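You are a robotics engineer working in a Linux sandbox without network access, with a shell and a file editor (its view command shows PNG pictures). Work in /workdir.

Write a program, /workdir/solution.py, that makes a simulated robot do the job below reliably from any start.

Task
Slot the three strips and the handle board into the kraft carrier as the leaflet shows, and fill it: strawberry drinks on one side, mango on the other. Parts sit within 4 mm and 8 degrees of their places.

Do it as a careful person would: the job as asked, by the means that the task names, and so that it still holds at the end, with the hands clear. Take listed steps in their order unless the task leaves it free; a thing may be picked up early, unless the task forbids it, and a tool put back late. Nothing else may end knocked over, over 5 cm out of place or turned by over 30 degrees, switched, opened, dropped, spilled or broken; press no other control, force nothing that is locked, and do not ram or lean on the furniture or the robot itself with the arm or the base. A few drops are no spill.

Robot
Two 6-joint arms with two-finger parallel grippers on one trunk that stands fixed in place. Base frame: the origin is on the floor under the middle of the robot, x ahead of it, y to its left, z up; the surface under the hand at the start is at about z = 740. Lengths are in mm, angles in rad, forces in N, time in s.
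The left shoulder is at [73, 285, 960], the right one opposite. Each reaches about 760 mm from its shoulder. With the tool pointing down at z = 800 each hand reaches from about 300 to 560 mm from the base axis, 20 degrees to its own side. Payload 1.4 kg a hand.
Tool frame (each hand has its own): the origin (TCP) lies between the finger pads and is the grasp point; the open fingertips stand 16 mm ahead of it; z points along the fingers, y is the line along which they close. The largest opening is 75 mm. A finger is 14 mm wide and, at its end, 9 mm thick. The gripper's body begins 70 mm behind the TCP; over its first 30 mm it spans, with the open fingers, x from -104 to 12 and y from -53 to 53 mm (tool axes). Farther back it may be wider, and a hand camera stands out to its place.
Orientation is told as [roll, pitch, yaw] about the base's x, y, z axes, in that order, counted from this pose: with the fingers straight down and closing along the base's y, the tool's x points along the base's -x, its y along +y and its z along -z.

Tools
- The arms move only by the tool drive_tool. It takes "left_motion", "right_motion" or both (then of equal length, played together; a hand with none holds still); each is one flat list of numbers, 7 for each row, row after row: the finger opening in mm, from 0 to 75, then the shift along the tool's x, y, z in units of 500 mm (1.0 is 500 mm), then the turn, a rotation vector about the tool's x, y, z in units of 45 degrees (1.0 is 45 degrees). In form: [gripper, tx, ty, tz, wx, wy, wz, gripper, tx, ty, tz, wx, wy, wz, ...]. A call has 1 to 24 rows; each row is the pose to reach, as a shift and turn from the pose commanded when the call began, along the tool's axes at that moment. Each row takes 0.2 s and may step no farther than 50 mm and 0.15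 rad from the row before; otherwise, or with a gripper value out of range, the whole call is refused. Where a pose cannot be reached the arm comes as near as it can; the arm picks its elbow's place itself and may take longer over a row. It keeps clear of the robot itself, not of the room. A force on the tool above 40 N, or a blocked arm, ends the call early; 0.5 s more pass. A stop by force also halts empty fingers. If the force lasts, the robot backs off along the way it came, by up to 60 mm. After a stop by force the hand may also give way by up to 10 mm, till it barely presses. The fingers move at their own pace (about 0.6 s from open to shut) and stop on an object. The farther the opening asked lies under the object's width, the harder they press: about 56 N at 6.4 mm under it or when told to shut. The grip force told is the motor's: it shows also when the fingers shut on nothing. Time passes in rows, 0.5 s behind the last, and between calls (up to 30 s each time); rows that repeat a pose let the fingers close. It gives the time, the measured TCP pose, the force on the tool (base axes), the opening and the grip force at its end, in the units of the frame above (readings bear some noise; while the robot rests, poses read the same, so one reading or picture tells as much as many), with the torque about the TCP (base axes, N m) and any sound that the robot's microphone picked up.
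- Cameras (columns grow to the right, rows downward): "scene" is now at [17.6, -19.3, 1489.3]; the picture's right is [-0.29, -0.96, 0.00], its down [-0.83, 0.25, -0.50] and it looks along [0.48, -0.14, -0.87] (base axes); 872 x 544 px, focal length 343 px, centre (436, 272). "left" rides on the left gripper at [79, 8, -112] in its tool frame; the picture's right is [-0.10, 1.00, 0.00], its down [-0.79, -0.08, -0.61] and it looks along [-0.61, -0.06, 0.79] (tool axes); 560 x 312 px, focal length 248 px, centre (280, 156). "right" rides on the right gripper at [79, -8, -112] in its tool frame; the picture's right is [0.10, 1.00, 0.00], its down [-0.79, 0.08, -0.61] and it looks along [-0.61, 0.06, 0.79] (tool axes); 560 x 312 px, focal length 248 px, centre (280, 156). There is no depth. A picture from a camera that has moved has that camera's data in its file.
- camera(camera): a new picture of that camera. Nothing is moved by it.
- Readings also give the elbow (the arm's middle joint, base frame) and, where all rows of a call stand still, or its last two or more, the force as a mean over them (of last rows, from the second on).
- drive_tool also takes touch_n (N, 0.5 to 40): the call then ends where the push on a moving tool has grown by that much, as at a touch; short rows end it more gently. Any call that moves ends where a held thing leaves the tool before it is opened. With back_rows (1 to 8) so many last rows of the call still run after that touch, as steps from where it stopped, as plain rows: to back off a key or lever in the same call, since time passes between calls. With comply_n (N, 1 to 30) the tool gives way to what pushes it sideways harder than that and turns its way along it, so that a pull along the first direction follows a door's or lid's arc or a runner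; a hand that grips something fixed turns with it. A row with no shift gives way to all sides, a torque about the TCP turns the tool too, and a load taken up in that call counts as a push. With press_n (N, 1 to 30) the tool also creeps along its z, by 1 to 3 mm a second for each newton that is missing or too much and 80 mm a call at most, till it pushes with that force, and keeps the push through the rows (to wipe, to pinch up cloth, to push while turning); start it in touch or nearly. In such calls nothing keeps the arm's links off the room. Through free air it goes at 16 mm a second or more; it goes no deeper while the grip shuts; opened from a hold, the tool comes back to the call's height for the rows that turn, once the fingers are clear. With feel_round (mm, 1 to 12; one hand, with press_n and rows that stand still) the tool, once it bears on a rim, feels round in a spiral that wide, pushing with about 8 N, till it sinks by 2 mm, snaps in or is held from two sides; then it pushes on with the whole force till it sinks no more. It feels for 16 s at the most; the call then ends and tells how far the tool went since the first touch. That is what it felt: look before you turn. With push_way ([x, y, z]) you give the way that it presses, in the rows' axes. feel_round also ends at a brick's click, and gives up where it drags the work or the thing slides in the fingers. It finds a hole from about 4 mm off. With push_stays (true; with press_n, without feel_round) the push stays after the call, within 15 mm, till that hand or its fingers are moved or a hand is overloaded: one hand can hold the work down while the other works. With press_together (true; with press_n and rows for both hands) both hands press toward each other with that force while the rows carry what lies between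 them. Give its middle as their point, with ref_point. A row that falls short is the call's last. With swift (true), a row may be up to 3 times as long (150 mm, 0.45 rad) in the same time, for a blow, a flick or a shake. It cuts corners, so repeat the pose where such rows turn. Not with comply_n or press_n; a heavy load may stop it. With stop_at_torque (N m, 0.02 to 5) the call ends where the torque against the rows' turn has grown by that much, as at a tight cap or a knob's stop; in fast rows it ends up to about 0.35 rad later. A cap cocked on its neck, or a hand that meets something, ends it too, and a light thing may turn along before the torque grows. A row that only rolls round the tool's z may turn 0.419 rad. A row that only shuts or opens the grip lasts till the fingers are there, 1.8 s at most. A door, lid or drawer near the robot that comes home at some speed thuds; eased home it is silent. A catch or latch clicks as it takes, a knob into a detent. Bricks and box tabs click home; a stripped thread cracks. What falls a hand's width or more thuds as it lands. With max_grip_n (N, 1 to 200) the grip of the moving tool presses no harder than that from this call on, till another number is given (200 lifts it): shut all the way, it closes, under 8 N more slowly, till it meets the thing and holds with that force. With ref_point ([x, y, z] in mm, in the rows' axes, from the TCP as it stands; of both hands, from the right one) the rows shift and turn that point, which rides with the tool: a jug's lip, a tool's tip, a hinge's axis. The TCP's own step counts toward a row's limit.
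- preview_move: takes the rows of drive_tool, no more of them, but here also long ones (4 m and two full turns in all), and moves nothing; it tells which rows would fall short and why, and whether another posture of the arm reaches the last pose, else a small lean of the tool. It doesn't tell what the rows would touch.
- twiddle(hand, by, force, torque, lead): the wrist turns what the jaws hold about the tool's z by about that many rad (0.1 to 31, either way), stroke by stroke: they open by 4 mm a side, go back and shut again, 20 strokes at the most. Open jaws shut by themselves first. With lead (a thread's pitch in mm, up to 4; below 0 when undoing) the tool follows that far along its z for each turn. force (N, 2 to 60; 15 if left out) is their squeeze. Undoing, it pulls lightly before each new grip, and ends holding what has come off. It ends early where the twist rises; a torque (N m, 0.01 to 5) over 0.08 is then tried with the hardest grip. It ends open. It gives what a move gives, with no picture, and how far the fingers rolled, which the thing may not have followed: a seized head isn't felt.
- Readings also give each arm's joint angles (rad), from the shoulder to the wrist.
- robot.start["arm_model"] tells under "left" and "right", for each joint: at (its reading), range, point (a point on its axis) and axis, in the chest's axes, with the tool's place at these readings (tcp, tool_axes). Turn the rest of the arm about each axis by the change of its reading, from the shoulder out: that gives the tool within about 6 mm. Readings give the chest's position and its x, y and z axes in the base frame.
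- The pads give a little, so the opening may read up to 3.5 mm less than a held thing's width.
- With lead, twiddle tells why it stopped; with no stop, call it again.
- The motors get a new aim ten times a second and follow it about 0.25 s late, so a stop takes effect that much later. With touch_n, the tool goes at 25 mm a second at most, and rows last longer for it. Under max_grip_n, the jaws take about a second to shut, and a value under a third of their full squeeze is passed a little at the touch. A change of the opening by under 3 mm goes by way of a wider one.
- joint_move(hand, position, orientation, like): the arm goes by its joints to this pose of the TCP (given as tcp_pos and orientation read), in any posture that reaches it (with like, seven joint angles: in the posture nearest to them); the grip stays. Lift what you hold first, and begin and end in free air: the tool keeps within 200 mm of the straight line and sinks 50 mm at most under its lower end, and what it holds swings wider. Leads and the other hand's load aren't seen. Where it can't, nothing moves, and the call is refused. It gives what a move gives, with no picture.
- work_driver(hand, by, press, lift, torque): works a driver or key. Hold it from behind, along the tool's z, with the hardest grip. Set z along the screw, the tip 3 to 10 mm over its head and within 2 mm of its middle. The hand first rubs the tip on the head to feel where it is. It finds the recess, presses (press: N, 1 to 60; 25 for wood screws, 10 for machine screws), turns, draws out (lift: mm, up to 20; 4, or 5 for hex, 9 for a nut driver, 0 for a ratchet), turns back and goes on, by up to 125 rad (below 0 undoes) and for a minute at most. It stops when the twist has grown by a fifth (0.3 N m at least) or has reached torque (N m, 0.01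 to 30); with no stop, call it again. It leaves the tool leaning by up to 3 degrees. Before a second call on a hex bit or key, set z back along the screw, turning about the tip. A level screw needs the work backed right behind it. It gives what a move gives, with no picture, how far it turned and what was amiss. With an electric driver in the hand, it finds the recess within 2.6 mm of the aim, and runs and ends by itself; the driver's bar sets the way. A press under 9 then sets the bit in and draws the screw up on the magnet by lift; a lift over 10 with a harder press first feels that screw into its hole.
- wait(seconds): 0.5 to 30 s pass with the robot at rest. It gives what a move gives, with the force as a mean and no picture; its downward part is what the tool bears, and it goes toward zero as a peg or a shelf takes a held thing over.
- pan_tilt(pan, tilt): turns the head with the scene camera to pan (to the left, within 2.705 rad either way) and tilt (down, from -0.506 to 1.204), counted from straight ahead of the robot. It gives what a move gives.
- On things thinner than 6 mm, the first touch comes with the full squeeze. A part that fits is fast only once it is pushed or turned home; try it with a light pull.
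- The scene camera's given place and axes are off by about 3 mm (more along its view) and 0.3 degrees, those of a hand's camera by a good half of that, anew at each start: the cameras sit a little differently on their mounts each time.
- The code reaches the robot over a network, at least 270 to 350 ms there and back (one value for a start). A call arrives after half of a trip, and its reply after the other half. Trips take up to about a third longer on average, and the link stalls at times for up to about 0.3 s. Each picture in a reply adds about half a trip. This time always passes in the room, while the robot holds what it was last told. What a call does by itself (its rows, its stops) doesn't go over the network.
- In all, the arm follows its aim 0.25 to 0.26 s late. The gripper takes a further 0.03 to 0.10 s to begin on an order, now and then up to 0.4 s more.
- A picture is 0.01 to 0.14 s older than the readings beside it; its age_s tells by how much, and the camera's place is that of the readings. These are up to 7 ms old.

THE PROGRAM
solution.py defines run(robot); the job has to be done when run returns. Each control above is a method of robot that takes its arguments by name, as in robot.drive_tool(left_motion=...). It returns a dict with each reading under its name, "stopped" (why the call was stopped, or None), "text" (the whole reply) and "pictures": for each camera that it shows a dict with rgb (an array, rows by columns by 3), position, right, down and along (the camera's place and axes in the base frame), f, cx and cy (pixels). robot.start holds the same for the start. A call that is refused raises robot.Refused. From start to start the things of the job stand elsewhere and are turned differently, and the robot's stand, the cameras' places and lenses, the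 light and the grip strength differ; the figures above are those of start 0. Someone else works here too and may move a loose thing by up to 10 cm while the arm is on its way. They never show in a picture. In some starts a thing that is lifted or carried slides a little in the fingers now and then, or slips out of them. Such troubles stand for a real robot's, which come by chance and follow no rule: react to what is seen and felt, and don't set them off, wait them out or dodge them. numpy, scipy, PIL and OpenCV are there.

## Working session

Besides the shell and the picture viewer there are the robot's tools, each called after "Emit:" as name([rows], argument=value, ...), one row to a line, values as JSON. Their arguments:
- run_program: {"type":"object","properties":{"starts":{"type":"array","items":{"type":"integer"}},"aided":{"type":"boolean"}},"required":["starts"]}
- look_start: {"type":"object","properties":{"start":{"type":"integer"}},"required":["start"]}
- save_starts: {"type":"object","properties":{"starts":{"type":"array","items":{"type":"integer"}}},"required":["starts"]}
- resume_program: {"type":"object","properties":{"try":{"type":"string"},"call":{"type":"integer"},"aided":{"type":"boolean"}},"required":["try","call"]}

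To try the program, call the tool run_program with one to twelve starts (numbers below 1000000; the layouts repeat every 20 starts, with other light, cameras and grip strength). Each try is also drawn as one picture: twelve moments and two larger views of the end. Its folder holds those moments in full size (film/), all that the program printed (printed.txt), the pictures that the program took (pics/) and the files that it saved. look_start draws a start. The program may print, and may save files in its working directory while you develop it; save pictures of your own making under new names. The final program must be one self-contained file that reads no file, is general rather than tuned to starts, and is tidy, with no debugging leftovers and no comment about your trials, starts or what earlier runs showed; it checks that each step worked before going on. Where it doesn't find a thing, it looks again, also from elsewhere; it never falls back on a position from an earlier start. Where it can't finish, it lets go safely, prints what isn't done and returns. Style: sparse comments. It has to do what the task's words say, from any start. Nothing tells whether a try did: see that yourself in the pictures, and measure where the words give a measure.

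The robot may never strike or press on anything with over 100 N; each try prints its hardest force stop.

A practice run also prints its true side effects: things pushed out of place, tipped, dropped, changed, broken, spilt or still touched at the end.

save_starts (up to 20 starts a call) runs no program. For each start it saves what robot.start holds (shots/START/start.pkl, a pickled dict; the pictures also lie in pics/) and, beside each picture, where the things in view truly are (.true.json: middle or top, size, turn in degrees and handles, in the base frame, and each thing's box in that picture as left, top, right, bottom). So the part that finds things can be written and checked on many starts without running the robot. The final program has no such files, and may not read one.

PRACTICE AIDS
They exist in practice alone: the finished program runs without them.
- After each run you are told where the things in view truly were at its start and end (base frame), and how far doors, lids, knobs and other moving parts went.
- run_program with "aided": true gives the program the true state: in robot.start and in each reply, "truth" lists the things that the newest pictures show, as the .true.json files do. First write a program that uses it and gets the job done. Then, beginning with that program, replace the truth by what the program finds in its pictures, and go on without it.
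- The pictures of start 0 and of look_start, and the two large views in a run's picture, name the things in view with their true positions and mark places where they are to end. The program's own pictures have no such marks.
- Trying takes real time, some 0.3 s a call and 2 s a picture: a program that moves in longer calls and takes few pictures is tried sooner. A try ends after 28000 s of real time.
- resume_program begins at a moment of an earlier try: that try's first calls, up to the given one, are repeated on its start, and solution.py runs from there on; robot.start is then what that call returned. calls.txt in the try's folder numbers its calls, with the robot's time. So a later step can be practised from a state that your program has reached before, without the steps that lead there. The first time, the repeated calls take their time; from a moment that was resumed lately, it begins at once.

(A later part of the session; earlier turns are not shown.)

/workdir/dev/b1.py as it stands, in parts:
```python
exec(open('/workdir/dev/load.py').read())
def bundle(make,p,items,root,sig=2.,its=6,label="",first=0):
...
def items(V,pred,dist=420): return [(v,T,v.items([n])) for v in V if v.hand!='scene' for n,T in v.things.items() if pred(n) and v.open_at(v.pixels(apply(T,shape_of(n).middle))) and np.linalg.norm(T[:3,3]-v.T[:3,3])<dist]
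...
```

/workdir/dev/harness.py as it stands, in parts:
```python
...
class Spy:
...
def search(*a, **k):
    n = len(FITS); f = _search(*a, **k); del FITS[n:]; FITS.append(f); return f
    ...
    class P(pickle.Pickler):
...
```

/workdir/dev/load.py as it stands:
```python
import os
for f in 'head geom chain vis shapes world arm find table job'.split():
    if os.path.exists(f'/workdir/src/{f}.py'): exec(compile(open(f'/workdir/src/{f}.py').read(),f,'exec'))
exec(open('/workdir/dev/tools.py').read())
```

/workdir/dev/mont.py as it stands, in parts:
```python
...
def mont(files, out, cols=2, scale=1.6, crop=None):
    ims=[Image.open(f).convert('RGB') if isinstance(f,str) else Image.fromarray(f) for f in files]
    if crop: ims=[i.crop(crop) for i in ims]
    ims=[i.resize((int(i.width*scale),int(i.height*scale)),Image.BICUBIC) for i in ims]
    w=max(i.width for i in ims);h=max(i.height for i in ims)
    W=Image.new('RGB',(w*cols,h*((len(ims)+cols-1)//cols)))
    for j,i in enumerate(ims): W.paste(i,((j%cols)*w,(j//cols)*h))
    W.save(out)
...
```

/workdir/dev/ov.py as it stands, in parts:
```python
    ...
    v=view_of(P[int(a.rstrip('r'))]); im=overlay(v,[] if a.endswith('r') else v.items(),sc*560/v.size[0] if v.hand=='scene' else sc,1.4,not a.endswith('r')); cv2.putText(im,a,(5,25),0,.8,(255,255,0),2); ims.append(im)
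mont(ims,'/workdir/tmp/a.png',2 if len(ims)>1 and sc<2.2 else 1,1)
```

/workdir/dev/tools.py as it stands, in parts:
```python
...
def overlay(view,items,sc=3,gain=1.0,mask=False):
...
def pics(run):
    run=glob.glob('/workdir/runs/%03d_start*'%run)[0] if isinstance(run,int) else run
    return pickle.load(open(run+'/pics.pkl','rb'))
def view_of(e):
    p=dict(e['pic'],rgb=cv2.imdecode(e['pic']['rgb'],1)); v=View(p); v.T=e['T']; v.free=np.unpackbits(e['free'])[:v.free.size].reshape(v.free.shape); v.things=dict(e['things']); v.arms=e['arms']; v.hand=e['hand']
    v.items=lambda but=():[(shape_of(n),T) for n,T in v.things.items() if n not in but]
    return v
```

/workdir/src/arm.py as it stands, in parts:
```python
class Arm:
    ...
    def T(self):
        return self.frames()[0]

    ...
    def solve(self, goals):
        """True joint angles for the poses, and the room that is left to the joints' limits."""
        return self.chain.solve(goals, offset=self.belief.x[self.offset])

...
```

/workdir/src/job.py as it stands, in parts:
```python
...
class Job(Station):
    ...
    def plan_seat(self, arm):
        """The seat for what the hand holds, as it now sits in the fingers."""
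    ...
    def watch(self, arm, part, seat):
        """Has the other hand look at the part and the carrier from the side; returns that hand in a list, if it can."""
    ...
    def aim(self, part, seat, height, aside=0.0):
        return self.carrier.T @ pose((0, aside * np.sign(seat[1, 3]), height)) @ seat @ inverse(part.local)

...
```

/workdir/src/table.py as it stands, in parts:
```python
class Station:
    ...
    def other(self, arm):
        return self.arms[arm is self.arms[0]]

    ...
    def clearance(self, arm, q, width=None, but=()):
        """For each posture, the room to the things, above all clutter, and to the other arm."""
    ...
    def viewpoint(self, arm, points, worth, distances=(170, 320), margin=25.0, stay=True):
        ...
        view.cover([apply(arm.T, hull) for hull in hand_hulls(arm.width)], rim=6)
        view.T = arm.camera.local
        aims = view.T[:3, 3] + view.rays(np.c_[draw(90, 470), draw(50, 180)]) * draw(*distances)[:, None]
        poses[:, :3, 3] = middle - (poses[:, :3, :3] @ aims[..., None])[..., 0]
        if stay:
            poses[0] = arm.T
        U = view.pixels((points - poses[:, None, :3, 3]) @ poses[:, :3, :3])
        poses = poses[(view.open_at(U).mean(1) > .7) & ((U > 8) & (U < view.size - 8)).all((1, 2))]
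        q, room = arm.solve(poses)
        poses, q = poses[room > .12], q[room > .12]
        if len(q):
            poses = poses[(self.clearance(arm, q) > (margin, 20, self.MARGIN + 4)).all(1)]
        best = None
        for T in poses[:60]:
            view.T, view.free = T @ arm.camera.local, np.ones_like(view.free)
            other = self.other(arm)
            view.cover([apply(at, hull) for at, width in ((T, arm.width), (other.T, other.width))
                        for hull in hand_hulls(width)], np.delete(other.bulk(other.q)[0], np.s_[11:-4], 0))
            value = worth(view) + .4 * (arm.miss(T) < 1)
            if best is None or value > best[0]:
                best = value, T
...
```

Emit:
run_program(starts=[0,2,4,6], aided=true)

```text
start 0: the program ran to its end; ended at 282 s after 130 calls; force stops 0; side effects: none; picture: runs/014_start0/film.png
truly, at the start (base frame, mm): kraft drinks carrier middle [392.0, -45.0, 765.0], turned -90.0 degrees; cross strip middle [370.0, 135.0, 771.0], turned -90.0 degrees; cross strip middle [415.0, 135.0, 771.0], turned -90.0 degrees; cross strip middle [460.0, 135.0, 771.0], turned -90.0 degrees; handle board middle [537.0, 80.0, 798.0], turned -90.0 degrees; strawberry drink middle [362.0, -185.0, 782.0], turned -90.0 degrees; strawberry drink middle [417.0, -306.0, 782.0], turned -98.0 degrees; strawberry drink middle [498.0, -317.0, 782.0], turned -32.0 degrees; strawberry drink middle [524.0, -184.0, 782.0], turned 15.0 degrees; mango drink middle [380.0, -246.0, 782.0], turned 85.0 degrees; mango drink middle [511.0, -61.0, 782.0], turned -149.0 degrees; mango drink middle [483.0, -249.0, 782.0], turned -146.0 degrees; mango drink middle [433.0, -182.0, 782.0], turned -93.0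 degrees; double-sided tape roll middle [395.0, -425.0, 752.0], turned -90.0 degrees; narrow hub middle [515.0, -450.0, 793.0], turned -90.0 degrees; tape dispenser middle [424.0, -590.0, 785.0], turned -90.0 degrees
truly, at the end (base frame, mm): kraft drinks carrier middle [389.0, -41.0, 765.0], turned -90.0 degrees; cross strip middle [388.0, 2.0, 771.0], turned 0.0 degrees; cross strip middle [389.0, -42.0, 771.0], turned 0.0 degrees; cross strip middle [389.0, -85.0, 771.0], turned 0.0 degrees; handle board middle [537.0, 80.0, 798.0], turned -90.0 degrees; strawberry drink middle [362.0, -185.0, 782.0], turned -90.0 degrees; strawberry drink middle [417.0, -306.0, 782.0], turned -98.0 degrees; strawberry drink middle [498.0, -317.0, 782.0], turned -32.0 degrees; strawberry drink middle [524.0, -184.0, 782.0], turned 15.0 degrees; mango drink middle [380.0, -246.0, 782.0], turned 85.0 degrees; mango drink middle [511.0, -61.0, 782.0], turned -149.0 degrees; mango drink middle [483.0, -249.0, 782.0], turned -146.0 degrees; mango drink middle [433.0, -182.0, 782.0], turned -93.0 degrees; leaflet middle [665.0, -59.0, 873.0], turned -90.0 degrees; double-sided tape roll middle [395.0, -425.0, 752.0], turned -90.0 degrees; tape dispenser middle [424.0, -590.0, 785.0], turned -90.0 degrees
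TROUBLE 35 a thing is not where it was
TROUBLE 113 a thing is not where it was
TROUBLE 119 a thing is not where it was
TROUBLE 129 a thing is not where it was

start 2: the program ran to its end; ended at 655 s after 328 calls; force stops 0; side effects: none; picture: runs/014_start2/film.png
truly, at the start (base frame, mm): kraft drinks carrier middle [423.0, 74.0, 765.0], turned -87.0 degrees; cross strip middle [370.0, 235.0, 771.0], turned -90.0 degrees; cross strip middle [415.0, 235.0, 771.0], turned -90.0 degrees; cross strip middle [460.0, 235.0, 771.0], turned -90.0 degrees; handle board middle [537.0, 180.0, 798.0], turned -90.0 degrees; strawberry drink middle [421.0, -86.0, 782.0], turned 165.0 degrees; strawberry drink middle [577.0, -206.0, 782.0], turned -144.0 degrees; strawberry drink middle [365.0, -221.0, 782.0], turned -1.0 degrees; strawberry drink middle [520.0, -39.0, 782.0], turned -92.0 degrees; mango drink middle [368.0, -154.0, 782.0], turned -79.0 degrees; mango drink middle [311.0, 73.0, 782.0], turned -21.0 degrees; mango drink middle [490.0, -178.0, 782.0], turned -30.0 degrees; mango drink middle [483.0, -109.0, 782.0], turned -90.0 degrees; tape dispenser middle [424.0, -490.0, 785.0], turned -90.0 degrees; double-sided tape roll middle [395.0, -325.0, 752.0], turned -90.0 degrees; kraft tape roll middle [395.0, -655.0, 758.0], turned -90.0 degrees
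truly, at the end (base frame, mm): kraft drinks carrier middle [422.0, 73.0, 765.0], turned -86.0 degrees; cross strip middle [419.0, 116.0, 771.0], turned 3.0 degrees; cross strip middle [422.0, 73.0, 771.0], turned 3.0 degrees; cross strip middle [424.0, 30.0, 771.0], turned 4.0 degrees; handle board middle [422.0, 73.0, 798.0], turned -87.0 degrees; strawberry drink middle [396.0, 136.0, 786.0], turned 180.0 degrees; strawberry drink middle [402.0, 49.0, 786.0], turned -154.0 degrees; strawberry drink middle [405.0, 8.0, 786.0], turned 32.0 degrees; strawberry drink middle [399.0, 93.0, 786.0], turned -116.0 degrees; mango drink middle [448.0, 9.0, 786.0], turned -61.0 degrees; mango drink middle [443.0, 95.0, 786.0], turned 23.0 degrees; mango drink middle [490.0, -178.0, 782.0], turned -30.0 degrees; mango drink middle [439.0, 138.0, 786.0], turned -157.0 degrees; leaflet middle [681.0, 100.0, 873.0], turned -91.0 degrees; double-sided tape roll middle [395.0, -325.0, 752.0], turned -90.0 degrees; tape dispenser middle [424.0, -490.0, 785.0], turned -90.0 degrees
TROUBLE 100 a thing is not where it was
TROUBLE 108 a thing is not where it was
TROUBLE 297 a part is not in its place
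TROUBLE 327 no hand reaches both a bottle and its place

start 4: the program ran to its end; ended at 212 s after 88 calls; force stops 0; side effects: none; picture: runs/014_start4/film.png
truly, at the start (base frame, mm): kraft drinks carrier middle [369.0, -96.0, 765.0], turned -136.0 degrees; cross strip middle [320.0, 85.0, 771.0], turned -90.0 degrees; cross strip middle [365.0, 85.0, 771.0], turned -90.0 degrees; cross strip middle [410.0, 85.0, 771.0], turned -90.0 degrees; handle board middle [487.0, 30.0, 798.0], turned -90.0 degrees; strawberry drink middle [467.0, -395.0, 782.0], turned -66.0 degrees; strawberry drink middle [414.0, -232.0, 782.0], turned -66.0 degrees; strawberry drink middle [389.0, -301.0, 782.0], turned -155.0 degrees; strawberry drink middle [477.0, -247.0, 782.0], turned 176.0 degrees; mango drink middle [300.0, -315.0, 782.0], turned 97.0 degrees; mango drink middle [301.0, -228.0, 782.0], turned -84.0 degrees; mango drink middle [360.0, -375.0, 782.0], turned 16.0 degrees; mango drink middle [476.0, -312.0, 782.0], turned 0.0 degrees; double-sided tape roll middle [345.0, -475.0, 752.0], turned -90.0 degrees; narrow hub middle [465.0, -500.0, 793.0], turned -90.0 degrees; leaflet middle [625.0, -46.0, 873.0], turned -89.0 degrees
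truly, at the end (base frame, mm): kraft drinks carrier middle [370.0, -97.0, 765.0], turned -136.0 degrees; cross strip middle [402.0, -67.0, 771.0], turned -46.0 degrees; cross strip middle [370.0, -97.0, 771.0], turned -46.0 degrees; cross strip middle [410.0, 85.0, 771.0], turned -90.0 degrees; handle board middle [487.0, 30.0, 798.0], turned -90.0 degrees; strawberry drink middle [467.0, -395.0, 782.0], turned -66.0 degrees; strawberry drink middle [414.0, -232.0, 782.0], turned -66.0 degrees; strawberry drink middle [389.0, -301.0, 782.0], turned -155.0 degrees; strawberry drink middle [477.0, -247.0, 782.0], turned 176.0 degrees; mango drink middle [300.0, -315.0, 782.0], turned 97.0 degrees; mango drink middle [301.0, -228.0, 782.0], turned -84.0 degrees; mango drink middle [360.0, -375.0, 782.0], turned 16.0 degrees; mango drink middle [476.0, -312.0, 782.0], turned 0.0 degrees; leaflet middle [625.0, -46.0, 873.0], turned -89.0 degrees; double-sided tape roll middle [345.0, -475.0, 752.0], turned -90.0 degrees; narrow hub middle [465.0, -500.0, 793.0], turned -90.0 degrees
truly, parts that move: light switch rocker turns from -7 (shut) to 7 (open) degrees: 7 at the start, 7 to 7 on the way, 7 at the end
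TROUBLE 38 a thing is not where it was
TROUBLE 73 a thing is not where it was
TROUBLE 79 a thing is not where it was
TROUBLE 87 a thing is not where it was

start 6: the program ran to its end; ended at 427 s after 230 calls; force stops 0; side effects: drinks handle is still touched; picture: runs/014_start6/film.png
truly, at the start (base frame, mm): kraft drinks carrier middle [305.0, 50.0, 765.0], turned -90.0 degrees; cross strip middle [270.0, 235.0, 771.0], turned -90.0 degrees; cross strip middle [315.0, 235.0, 771.0], turned -90.0 degrees; cross strip middle [360.0, 235.0, 771.0], turned -90.0 degrees; handle board middle [437.0, 180.0, 798.0], turned -90.0 degrees; strawberry drink middle [406.0, -134.0, 782.0], turned -87.0 degrees; strawberry drink middle [249.0, -84.0, 782.0], turned -17.0 degrees; strawberry drink middle [263.0, -147.0, 782.0], turned 98.0 degrees; strawberry drink middle [396.0, -72.0, 782.0], turned -12.0 degrees; mango drink middle [410.0, 17.0, 782.0], turned -114.0 degrees; mango drink middle [220.0, -3.0, 782.0], turned 98.0 degrees; mango drink middle [333.0, -156.0, 782.0], turned -108.0 degrees; mango drink middle [494.0, -212.0, 782.0], turned -173.0 degrees; double-sided tape roll middle [295.0, -325.0, 752.0], turned -90.0 degrees; narrow hub middle [415.0, -350.0, 793.0], turned -90.0 degrees; leaflet middle [575.0, 50.0, 873.0], turned -90.0 degrees
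truly, at the end (base frame, mm): kraft drinks carrier middle [292.0, 43.0, 765.0], turned -93.0 degrees; cross strip middle [295.0, 86.0, 771.0], turned -3.0 degrees; cross strip middle [293.0, 42.0, 771.0], turned -3.0 degrees; cross strip middle [291.0, -1.0, 771.0], turned -3.0 degrees; handle board middle [294.0, 41.0, 850.0], turned -93.0 degrees; strawberry drink middle [406.0, -134.0, 782.0], turned -87.0 degrees; strawberry drink middle [249.0, -84.0, 782.0], turned -17.0 degrees; strawberry drink middle [263.0, -147.0, 782.0], turned 98.0 degrees; strawberry drink middle [396.0, -72.0, 782.0], turned -12.0 degrees; mango drink middle [410.0, 17.0, 782.0], turned -114.0 degrees; mango drink middle [220.0, -3.0, 782.0], turned 98.0 degrees; mango drink middle [333.0, -156.0, 782.0], turned -108.0 degrees; mango drink middle [494.0, -212.0, 782.0], turned -173.0 degrees; tape dispenser middle [324.0, -490.0, 785.0], turned -90.0 degrees; double-sided tape roll middle [295.0, -325.0, 752.0], turned -90.0 degrees; narrow hub middle [415.0, -350.0, 793.0], turned -90.0 degrees
TROUBLE 100 a thing is not where it was
TROUBLE 107 a thing is not where it was
TROUBLE 168 a part would not go in
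TROUBLE 229 a part would not go in
```

```bash
cd /workdir; cat > dev/tr.py <<'E'
import sys,glob,re
n=int(sys.argv[2]) if sys.argv[2:] else 3
for f in sorted(glob.glob('/workdir/runs/%s*/trace.txt'%sys.argv[1])):
    L=open(f).read().split('\n'); print('##',f.split('/')[-2])
    for i,l in enumerate(L):
        if l.startswith('TROUBLE'):
            head=[x for x in L[:i] if x.startswith('====')][-1:]; look=[x for x in L[:i] if x.startswith(' look')][-1:]
            print(*head,*look,l); 
            for x in L[i-n:i]: print('     ',x.strip()[:130])
E
python dev/tr.py 014 2
```

```text
## 014_start0
==== PICK strip1 left [420.  136.4 743.9]  look 11 left call 35 TROUBLE a thing is not where it was
      locate ok 0.50/419 [0.37 0.18 -0.64 | 0.1 0.2 0.0]
      rack FAIL 0.50/142 0.58/133
==== PICK board left [545.1  77.6 744.1]  look 34 left call 113 TROUBLE a thing is not where it was
      look 34 left call 113
      stand FAIL 0.52/130 0.57/129
==== PICK board left [545.6  76.8 744.3]  look 37 left call 119 TROUBLE a thing is not where it was
      locate ok 0.68/589 [0.20 0.12 -0.47 | 0.1 0.0 0.1]
      stand FAIL 0.47/89 0.48/94
==== PICK board left [545.5  76.9 744.3]  look 41 left call 129 TROUBLE a thing is not where it was
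      look 41 left call 129
      stand FAIL 0.49/130 0.51/132
## 014_start2
==== PICK board left [539.8 176.2 744.1]  look 31 left call 100 TROUBLE a thing is not where it was
      locate ok 0.59/566 [0.24 -0.23 0.23 | 0.0 -0.0 0.1]
      stand FAIL 0.48/119 0.51/120
==== PICK board left [540.  176.5 744.1]  look 34 left call 108 TROUBLE a thing is not where it was
      locate ok 0.62/531 [0.12 0.41 -0.67 | 0.1 0.1 0.1]
      stand FAIL 0.54/118 0.55/118
==== INSERT m0 left [-21.5  22.    4. ]  look 85 right call 297 TROUBLE a part is not in its place
      carrier ok 0.72/455 0.72/456 [0.49 0.21 -0.04 | 0.0 -0.0 -0.1]
      m0 FAIL 0.84/13
==== INSERT m3 left [-65.2  22.    4. ]  look 93 left call 327 TROUBLE no hand reaches both a bottle and its place
      m3 ok 0.83/46 0.83/46 [0.10 -0.04 0.37 | 0.3 -0.1 -0.0]
      CHECKPOINT 327 time None cpu 121
## 014_start4
==== PICK strip1 left [373.4  92.4 744.1]  look 10 left call 38 TROUBLE a thing is not where it was
      look 10 left call 38
      rack FAIL 0.48/160 0.51/160
==== PICK strip2 left [417.7  92.1 744. ]  look 21 left call 73 TROUBLE a thing is not where it was
      locate ok 0.47/371 [0.06 -0.11 0.72 | 0.0 -0.1 0.0]
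      rack FAIL 0.52/98 0.62/98
==== PICK strip2 left [418.3  92.6 744. ]  look 24 left call 79 TROUBLE a thing is not where it was
      locate ok 0.50/370 [0.47 -0.19 -0.03 | 0.0 0.0 0.1]
      rack FAIL 0.54/95 0.57/92
==== PICK strip2 left [418.3  92.5 744. ]  look 28 left call 87 TROUBLE a thing is not where it was
      look 28 left call 87
      rack FAIL 0.49/120 0.58/121
## 014_start6
==== PICK board left [445.4 175.  744.1]  look 30 left call 100 TROUBLE a thing is not where it was
      look 30 left call 100
      stand FAIL 0.52/139 0.55/138
==== PICK board left [445.2 174.9 744.1]  look 33 left call 107 TROUBLE a thing is not where it was
      locate ok 0.67/503 [-0.08 0.12 -0.19 | 0.0 0.1 -0.0]
      stand FAIL 0.54/119 0.73/118
==== INSERT board left [0. 0. 4.]  look 50 left call 168 TROUBLE a part would not go in
      carrier ok 0.63/192 0.73/190 0.73/190 [4.02 0.12 0.20 | 0.0 -0.0 -0.1]
      board ok 0.86/66 [0.06 0.00 0.04 | -0.0 0.0 0.0]
==== INSERT board left [0. 0. 4.]  look 63 left call 229 TROUBLE a part would not go in
      carrier ok 0.73/186 0.73/189 0.73/189 [-0.50 -2.77 0.63 | -0.1 -0.1 -0.3]
      board ok 0.86/66 [-0.06 -0.01 -0.02 | -0.0 0.1 -0.0]
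```

```bash
cd /workdir; cat > dev/ov2.py <<'E'
exec(open('/workdir/dev/load.py').read())
sc=float(sys.argv[1]); ims=[]; cache={}
for a in sys.argv[2:]:
    run,st,i=a.split(':'); k='runs/%03d_start%s'%(int(run),st); P=cache.get(k) or cache.setdefault(k,pics('/workdir/'+k))
    v=view_of(P[int(i.rstrip('r'))]); im=overlay(v,[] if a.endswith('r') else v.items(),sc*560/v.size[0] if v.hand=='scene' else sc,1.4,not a.endswith('r')); cv2.putText(im,a,(5,25),0,.8,(255,255,0),2); ims.append(im)
mont(ims,'/workdir/tmp/a.png',2 if len(ims)>1 and sc<2.2 else 1,1)
E
python dev/ov2.py 1.7 14:0:11 14:0:34 14:4:21 14:6:33 && echo ok
```

```text
ok
```

View /workdir/tmp/a.png

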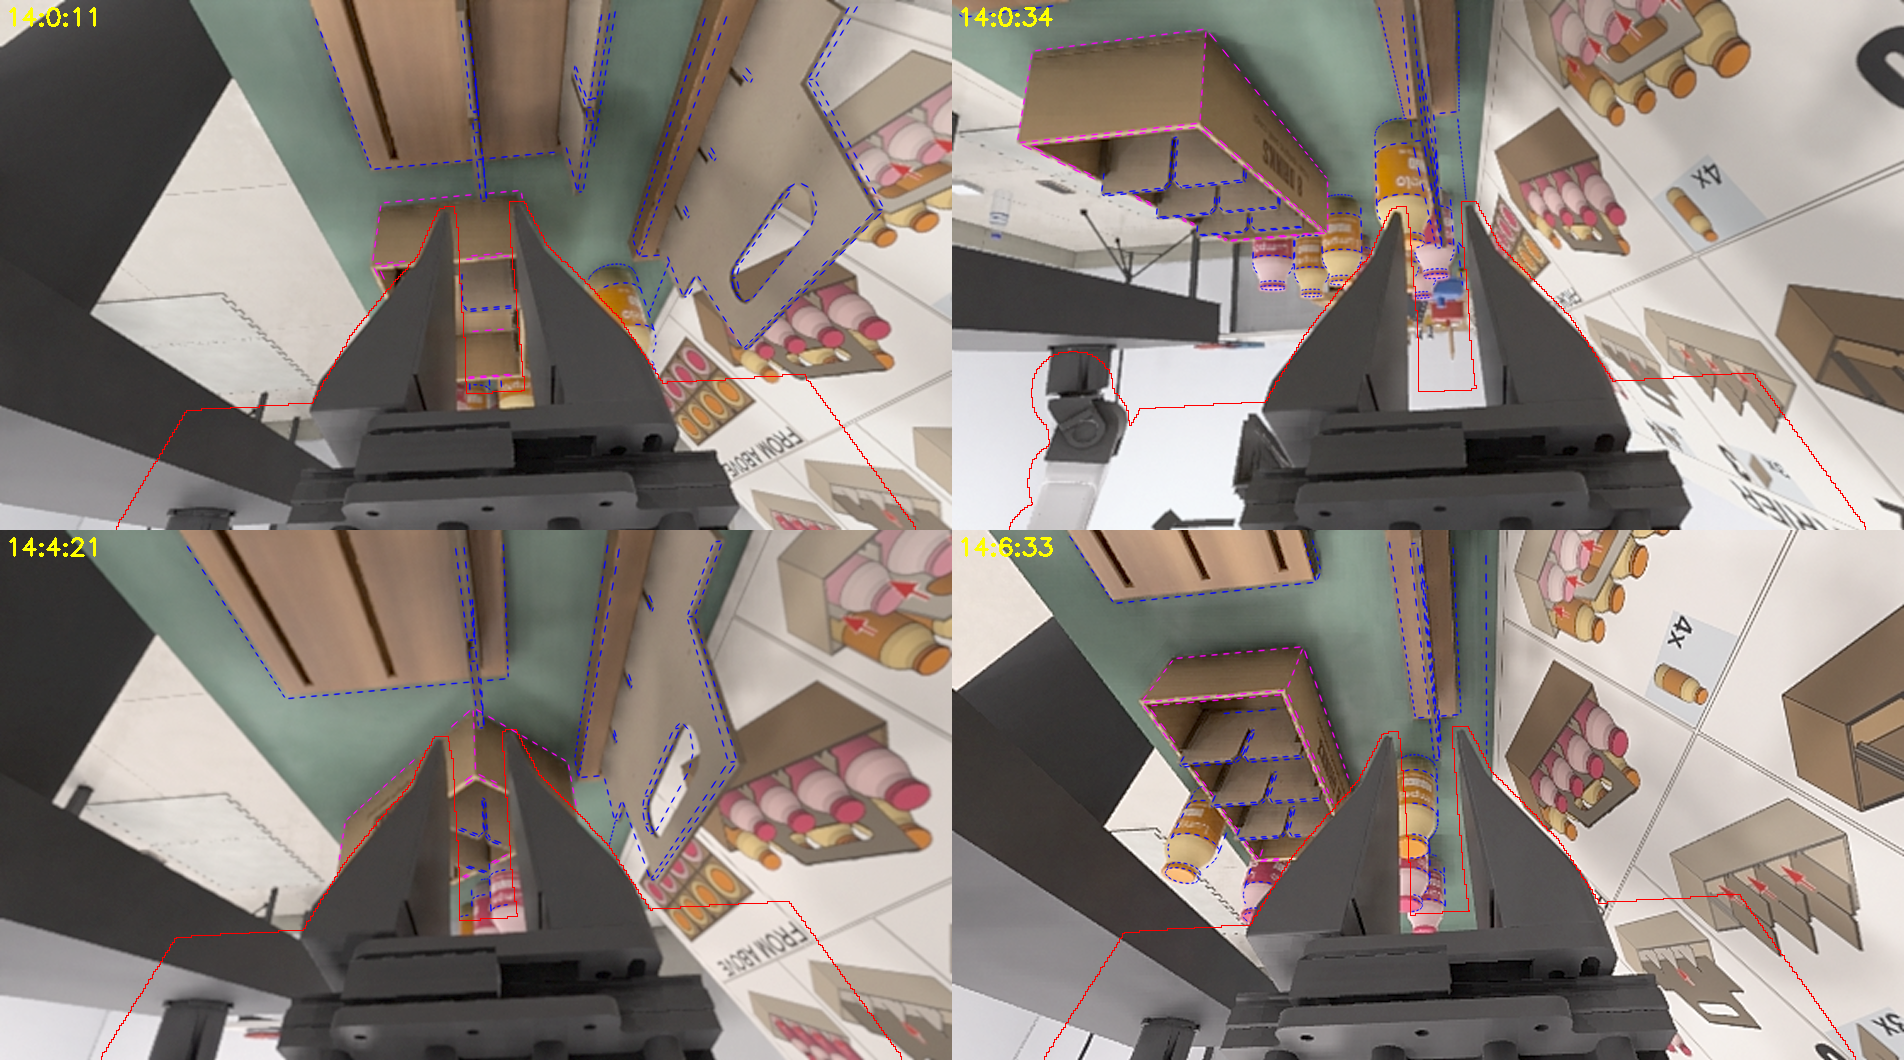

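```bash
cd /workdir; awk '/INSERT board/{c++} c==1' runs/014_start6/trace.txt | head -75 | cut -c1-125; python dev/ov2.py 1.7 14:6:41 14:6:42 14:6:43 14:6:44 && echo ok
```

```text
==== INSERT board left [0. 0. 4.]
 travel left [312.5  45.  960.4] yaw -91 tilt 11 miss 0.5
 look 39 left call 120
     locate ok 0.79/616 [-0.25 -0.77 0.44 | 0.2 -0.1 -0.2]
     carrier ok 0.81/159 [1.16 0.55 0.84 | 0.1 -0.2 -0.0]
     board ok 0.82/66 [-0.16 -0.10 0.05 | -0.3 0.0 -0.0]
  slide left [312.3  44.8 912.3] err [ 1.2 -0.5  0.4] 0.2° F [0.9, -1.2, 0.9] w 1.2
  slide left [312.3  44.8 906.3] err [-0.4 -0.7 -0.1] 0.2° F [-0.5, 0.8, 0.2] w 1.2
  slide left [312.3  44.8 906.3] err [ 1.3  0.6 -1.4] 0.2° F [0.7, -1.8, -0.2] w 1.2
  slide left [312.3  44.8 906.3] err [-1.   0.6 -1.2] 0.2° F [0.2, 0.7, -1.3] w 1.2
  slide left [312.3  44.8 906.3] err [-0.4  0.9 -0.4] 0.5° F [-0.5, 1.1, -1.2] w 1.2
 look 40 left call 126
     carrier ok 0.75/196 0.75/197 [0.68 0.65 0.78 | 0.1 -0.2 0.2]
     board ok 0.83/66 [-0.09 -0.02 0.13 | -0.1 0.0 0.0]
   off [-1.80 -1.67 57.14 | -0.4 0.4 0.1]
  slide left [312.3  44.8 906.2] err [ 0.2 -0.3 -0.5] 0.1° F [2.1, -1.0, -0.1] w 1.2
 look 41 left call 128
     carrier ok 0.74/190 0.74/190 [0.42 0.14 0.26 | 0.0 -0.1 -0.0]
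     board ok 0.84/66 [-0.11 -0.00 0.18 | -0.1 0.0 0.0]
   off [0.07 0.01 57.56 | -0.1 0.1 0.0]
  slide left [312.3  44.7 888. ] err [ 0.7 -0.6  4.6] 0.2° F [-0.3, 0.5, 5.1] w 1.2
   off [0.88 0.63 44.57 | -0.1 -0.2 -0.1]
  slide left [312.3  44.7 888. ] err [-0.3 -0.7  4.6] 0.3° F [-0.7, 1.8, 5.2] w 1.2
   off [1.09 0.25 44.56 | 0.3 -0.2 -0.1]
   off [1.09 0.25 44.56 | 0.3 -0.2 -0.1]
  slide left [312.  44. 906.] err [-0.2  0.5 -1.1] 0.0° F [0.4, -0.3, -0.7] w 1.2
 look 42 left call 132
     carrier ok 0.71/191 0.71/192 [0.32 -1.01 0.38 | 0.0 -0.1 -0.2]
     board ok 0.86/66 [-0.09 -0.05 0.08 | -0.1 0.1 -0.0]
  slide left [311.4  45.  905.9] err [ 1.   0.1 -0.5] 0.1° F [0.8, -0.4, -1.2] w 1.2
  slide left [311.4  45.  905.9] err [-0.5 -0.6  0.3] 0.1° F [1.3, -0.5, -1.2] w 1.2
  slide left [311.4  45.  905.9] err [1.6 1.2 0.1] 0.4° F [0.5, 0.0, 0.3] w 1.2
  slide left [311.4  45.  905.9] err [-0.2 -0.1  0.4] 0.1° F [-0.9, 0.4, -0.4] w 1.2
 look 43 left call 137
     carrier ok 0.71/196 0.71/197 [0.58 -0.68 0.09 | -0.1 -0.1 -0.1]
     board ok 0.85/66 [0.03 -0.00 0.06 | -0.0 -0.1 0.0]
   off [-0.42 0.46 58.18 | 0.0 0.2 -0.1]
  slide left [311.3  45.1 887.9] err [-1.   0.7  1.1] 0.1° F [1.1, -0.7, 0.0] w 1.2
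   off [-0.71 -0.91 41.13 | 0.1 0.0 0.0]
  slide left [311.2  45.  877.9] err [-0.4  1.2  0.7] 0.3° F [-1.0, -0.4, 0.1] w 1.2
   off [-1.01 0.01 30.65 | 0.3 -0.1 -0.1]
  slide left [311.2  45.  867.9] err [-0.9  0.4  0.3] 0.4° F [-0.1, -0.1, 0.8] w 1.2
   off [-0.81 -1.30 20.36 | -0.2 0.2 0.2]
  slide left [311.2  45.  857.9] err [0.2 0.5 1. ] 0.1° F [0.9, -0.9, -0.4] w 1.2
   off [-0.70 0.09 11.05 | -0.1 0.1 0.0]
  slide left [311.2  45.  845.9] err [-0.8 -0.6  6.2] 0.2° F [0.8, -1.5, 7.6] w 1.2
   off [0.66 -0.49 4.24 | 0.2 -0.0 -0.0]
  slide left [311.2  45.  845.9] err [-0.2  0.   5.9] 0.2° F [-0.4, -1.1, 5.2] w 1.2
   off [-0.14 0.08 3.95 | 0.2 0.1 0.1]
   off [-0.14 0.08 3.95 | 0.2 0.1 0.1]
  slide left [311.   45.1 905.8] err [-0.6  0.4 -1. ] 0.4° F [0.5, -0.1, -0.9] w 1.2
 look 44 left call 145
     carrier ok 0.73/190 0.73/190 0.73/190 [2.67 -1.84 0.72 | -0.0 -0.2 -0.1]
     board ok 0.87/66 [-0.05 -0.00 0.11 | -0.0 0.0 0.0]
  slide left [309.8  44.  905.8] err [-1.   0.4 -0.8] 0.3° F [-1.2, 2.1, -1.1] w 1.2
  slide left [309.8  44.  905.8] err [-0.7  0.4 -0.7] 0.3° F [-0.1, 1.8, -0.8] w 1.2
  slide left [309.8  44.  905.8] err [-0.7  0.3 -0.6] 0.1° F [-0.6, 1.1, -0.8] w 1.2
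 look 45 left call 149
     carrier ok 0.74/192 0.74/192 [0.28 0.06 -0.02 | 0.0 -0.0 -0.1]
     board ok 0.86/66 [-0.07 0.01 0.07 | -0.0 0.0 -0.0]
   off [-0.63 -0.71 57.71 | -0.0 0.2 0.0]
  slide left [309.8  43.9 887.7] err [ 0.4 -2.3  4.3] 0.7° F [-0.4, 1.2, 3.2] w 1.2
   off [3.59 0.56 44.30 | 0.1 -0.7 0.1]
  slide left [309.8  43.9 887.7] err [ 0.8 -2.2  4.4] 0.7° F [-1.7, 2.5, 3.9] w 1.2
   off [3.36 1.34 44.36 | 0.3 -0.6 -0.2]
   off [3.36 1.34 44.36 | 0.3 -0.6 -0.2]
  slide left [310.6  41.7 905.7] err [ 0.4 -0.5 -0.6] 0.2° F [-0.1, 0.5, -1.1] w 1.2
 look 46 left call 153
     carrier ok 0.73/185 0.74/191 [1.29 0.23 0.33 | 0.1 -0.1 -0.2]
     board ok 0.87/66 [0.15 0.00 0.02 | -0.0 -0.2 0.0]
  slide left [309.6  43.1 905.7] err [ 0.2 -0.8  1.6] 0.4° F [0.2, 0.4, -0.6] w 1.2
  slide left [309.6  43.1 905.7] err [-0.1 -0.9  1.4] 0.3° F [-1.0, 0.5, 0.1] w 1.2
  slide left [309.6  43.1 905.7] err [ 0.7 -0.2  0.5] 0.3° F [0.2, -0.7, 0.1] w 1.2
  slide left [309.6  43.1 905.7] err [ 0.3 -0.2  0.4] 0.3° F [-1.2, 0.2, -0.6] w 1.2
 look 47 left call 158
ok
```

View /workdir/tmp/a.png

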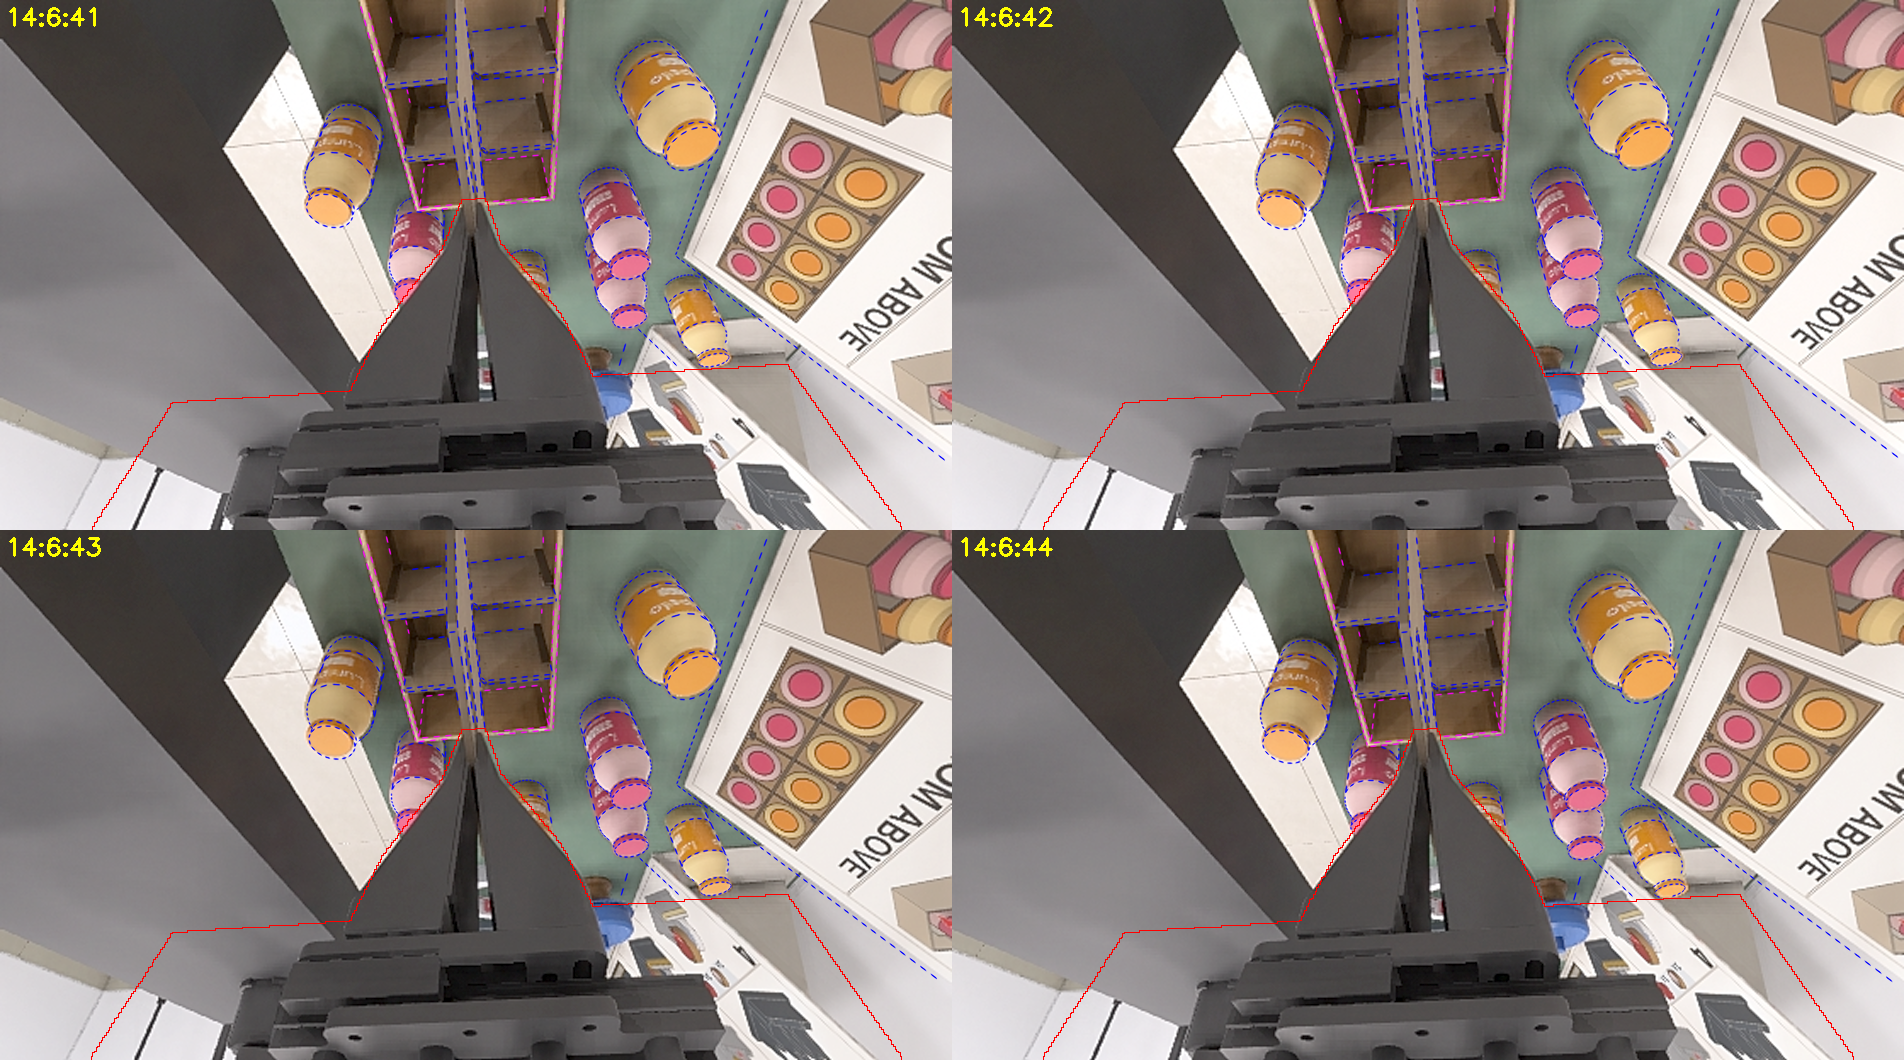

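```bash
cd /workdir; cat > dev/ins.py <<'E'
import sys,glob,re
for f in sorted(glob.glob('/workdir/runs/%s*/trace.txt'%sys.argv[1])):
    L=open(f).read().split('\n'); print('\n##',f.split('/')[-2],end=''); prev=''
    for l in L:
        if l.startswith('==== INSERT') : on=re.search(sys.argv[2],l); print('\n'+l[12:30],end=' ') if on else 0; hand=l.split()[3]; w=False; last=None
        elif l.startswith('===='): on=False
        elif 'on' in dir() and on:
            if l.startswith(' look') and hand not in l and not w: print('W',end=' '); w=True
            if 'unsure' in l: print('u'+l.split()[-1],end=' ')
            if l.startswith('   off') and l!=last:
                v=[float(x) for x in re.findall(r'-?\d+\.\d+',l)]; last=l
                if 'slide' in prev:
                    F=float(re.findall(r'-?\d+\.\d+',prev.split('F')[1])[2]); print('%.0f(%.1f,%.1f%s)'%(v[2],v[0],v[1],' %.0fN'%F if F>2.5 else ''),end=' ')
                else: print('|',end='')
        prev=l
E
python dev/ins.py 014 . | cut -c1-420
```

```text
## 014_start0
strip0 left [-43.  W |41(0.2,0.2) 34(0.1,0.2) 14(0.9,-0.2) 1(0.8,-0.2) 
strip1 left [0. 0. W |||38(-1.1,0.8) 30(-1.4,1.7) 11(-1.7,1.3) -0(-1.5,1.2 4N) 
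strip2 left [43.   ||40(-0.7,0.3) 35(0.0,0.0) 14(-1.0,0.5) 0(-1.0,2.2) 
## 014_start2
strip0 left [-43.  W |41(-0.8,0.8) 32(-0.7,0.9) 13(-0.7,-0.1) 0(-0.9,-0.3 3N) 
strip1 left [0. 0. W |||41(-0.0,0.0) 33(0.2,-0.7) 10(0.0,0.8) 0(0.1,-0.6 4N) 
strip2 left [43.   W |40(-1.1,-1.4) 28(-1.6,1.3) 11(-0.4,0.3) -1(0.1,0.2 3N) 
board left [0. 0.  |41(-0.7,1.0) 31(-0.9,1.1) 21(-0.7,0.4) 11(0.3,-0.1) -1(-0.4,-0.3) 
s0 right [ 65.2 -2 u2.22 W |49(1.5,0.6) 39(1.8,-1.0) 22(2.6,-0.2) 1(3.2,0.1) 
s1 left [-65.2 -22 u1.06 |49(0.8,-0.3) 39(1.0,-0.7) 22(0.8,-0.7) -0(1.2,-0.6) 
s3 right [-21.5 -2 u1.01 |48(0.8,0.2) 38(-0.3,-1.4) 22(-0.4,-0.3) 4(-0.2,1.8) 1(0.5,1.1) 
s2 right [ 21.5 -2 u0.95 |48(0.7,-1.3) 38(1.1,-1.1) 20(1.2,-0.8) 1(1.4,-0.8 4N) 
m1 left [65.2 22.  W |45(-1.9,1.9) 36(-1.5,1.8) 19(-1.0,1.9) 0(0.3,0.1) 
m0 left [-21.5  22 u1.41 W |47(-0.6,0.2) 37(-0.1,2.2) 20(-0.2,1.2) -1(-0.1,-0.1) 
m3 left [-65.2  22 u1.09 |49(1.5,2.5) 38(1.1,0.6) 21(1.0,1.0) -0(1.3,1.2) W 
## 014_start4
strip0 right [-43. |42(-0.1,0.3) 34(-0.1,0.7) 13(-0.4,0.3) -0(0.8,0.7) 
strip1 right [0. 0 W |41(-0.2,0.8) 32(-0.6,0.3) 14(-0.9,1.0) -0(-0.7,1.2) 
## 014_start6
strip0 left [-43.  W |41(-0.4,-0.8) 33(1.0,-0.1) 13(0.0,-1.1) 0(0.7,0.1 4N) 
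strip1 left [0. 0. W ||39(-0.2,-1.1) 33(0.8,-1.1) 13(0.7,-1.3) 0(0.8,-1.3 4N) 
strip2 left [43.   W |39(0.9,-0.1) 31(-1.3,-0.8) 12(0.2,0.5) -1(-0.3,0.2 3N) 
board left [0. 0.  ||45(0.9,0.6 5N) 45(1.1,0.2 5N) |41(-0.7,-0.9) 31(-1.0,0.0) 20(-0.8,-1.3) 11(-0.7,0.1) 4(0.7,-0.5 8N) 4(-0.1,0.1 5N) |44(3.6,0.6 3N) 44(3.4,1.3 4N) |45(0.4,-0.1 3N) 45(0.2,0.6 3N) |44(5.1,0.7 5N) 44(4.7,1.1 3N) W 
board left [0. 0.  |47(5.6,2.1 6N) 46(6.2,2.8 5N) |47(5.2,1.4 4N) 47(4.4,2.4 5N) |40(0.2,-0.5) 30(-1.3,-0.4) 21(0.1,-0.8) 10(0.1,-0.1) 5(-0.3,0.2 6N) 5(-0.9,0.0 5N) |41(-0.3,-0.9) 30(-0.6,-0.2) 20(0.0,-1.2) 10(-0.4,-0.5) 5(-0.8,-1.0 4N) 4(-0.6,-1.2 5N) |40(-0.9,-0.6) 29(-1.0,0.2) 21(0.2,-0.8) 10(-0.4,0.2) 5(-0.6,0.1 4N) 4(-0.7,0.2 4N) W 
```

```bash
cd /workdir; ls runs/014_start6/*.pkl runs/014_start2/*.pkl | xargs -n1 basename | tr '\n' ' '; cat > dev/ck.py <<'E'
exec(open('/workdir/dev/load.py').read())
class R: pass
def restore(path):
    class U(pickle.Unpickler):
        def persistent_load(s,k): return globals()[k]
        def find_class(s,m,n): return globals()[n] if n in ('Job','Arm','Body','Belief','Chain') else super().find_class(m,n)
    job,st=U(open(path,'rb')).load(); r=R(); r.start=st
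    for b in job.things: b.shape=globals()[b.shape]
    for x in (job,*job.arms): x.robot=r
    return job
def desc(T): return '%s y%.0f t%.0f'%(T[:3,3].round(),np.degrees(np.arctan2(-T[0,1],T[1,1])),-np.degrees(np.arcsin(T[2,0])))
E
cat > tmp/w.py <<'E'
exec(open('dev/ck.py').read())
src=open('src/table.py').read()
src=src.replace("        q, room = arm.solve(poses)\n        poses, q = poses[room > .12]","        q, room = arm.solve(poses); print('inview',len(poses),'reach',(room>.12).sum())\n        poses, q = poses[room > .12]").replace("        if len(q):\n","        if len(q):\n            C=self.clearance(arm,q); print((C>(margin,20,22)).sum(0),(C>(margin,20,22)).all(1).sum())\n")
d=dict(globals()); exec(src,d); Job.viewpoint=d['Station'].viewpoint
j=restore(sys.argv[1]); arm=[a for a in j.arms if a.load][0]; part=arm.load; seat=j.plan_seat(arm); other=j.other(arm)
j.travel=lambda a,T:print('travel',desc(T)); j.sight=lambda *a:0; j.arrive=lambda a:0; j.park=lambda a:print('none')
for h in (64,110):
    arm.read=arm.read+arm.solve(j.aim(part,seat,h))[0][0]-arm.q
    for k in range(2): j.watch(arm,part,seat)
E
python tmp/w.py runs/014_start6/state118.pkl
```

```text
joints.pkl pics.pkl state106.pkl state112.pkl state121.pkl state135.pkl state143.pkl state16.pkl state162.pkl state176.pkl state190.pkl state199.pkl state214.pkl state225.pkl state238.pkl state254.pkl state273.pkl state281.pkl state302.pkl state313.pkl state327.pkl state33.pkl state41.pkl state73.pkl state8.pkl state81.pkl state98.pkl joints.pkl pics.pkl state10.pkl state105.pkl state110.pkl state118.pkl state172.pkl state19.pkl state35.pkl state43.pkl state67.pkl state78.pkl state96.pkl inview 281 reach 189
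[ 80 123   5] 0
none
inview 284 reach 212
[ 98 138   5] 1
travel [ 396. -147.  888.] y45 t35
inview 180 reach 111
[ 63 104   3] 1
travel [ 268. -151.  894.] y131 t23
inview 152 reach 85
[45 72  8] 3
travel [ 214. -146.  910.] y1 t30
```

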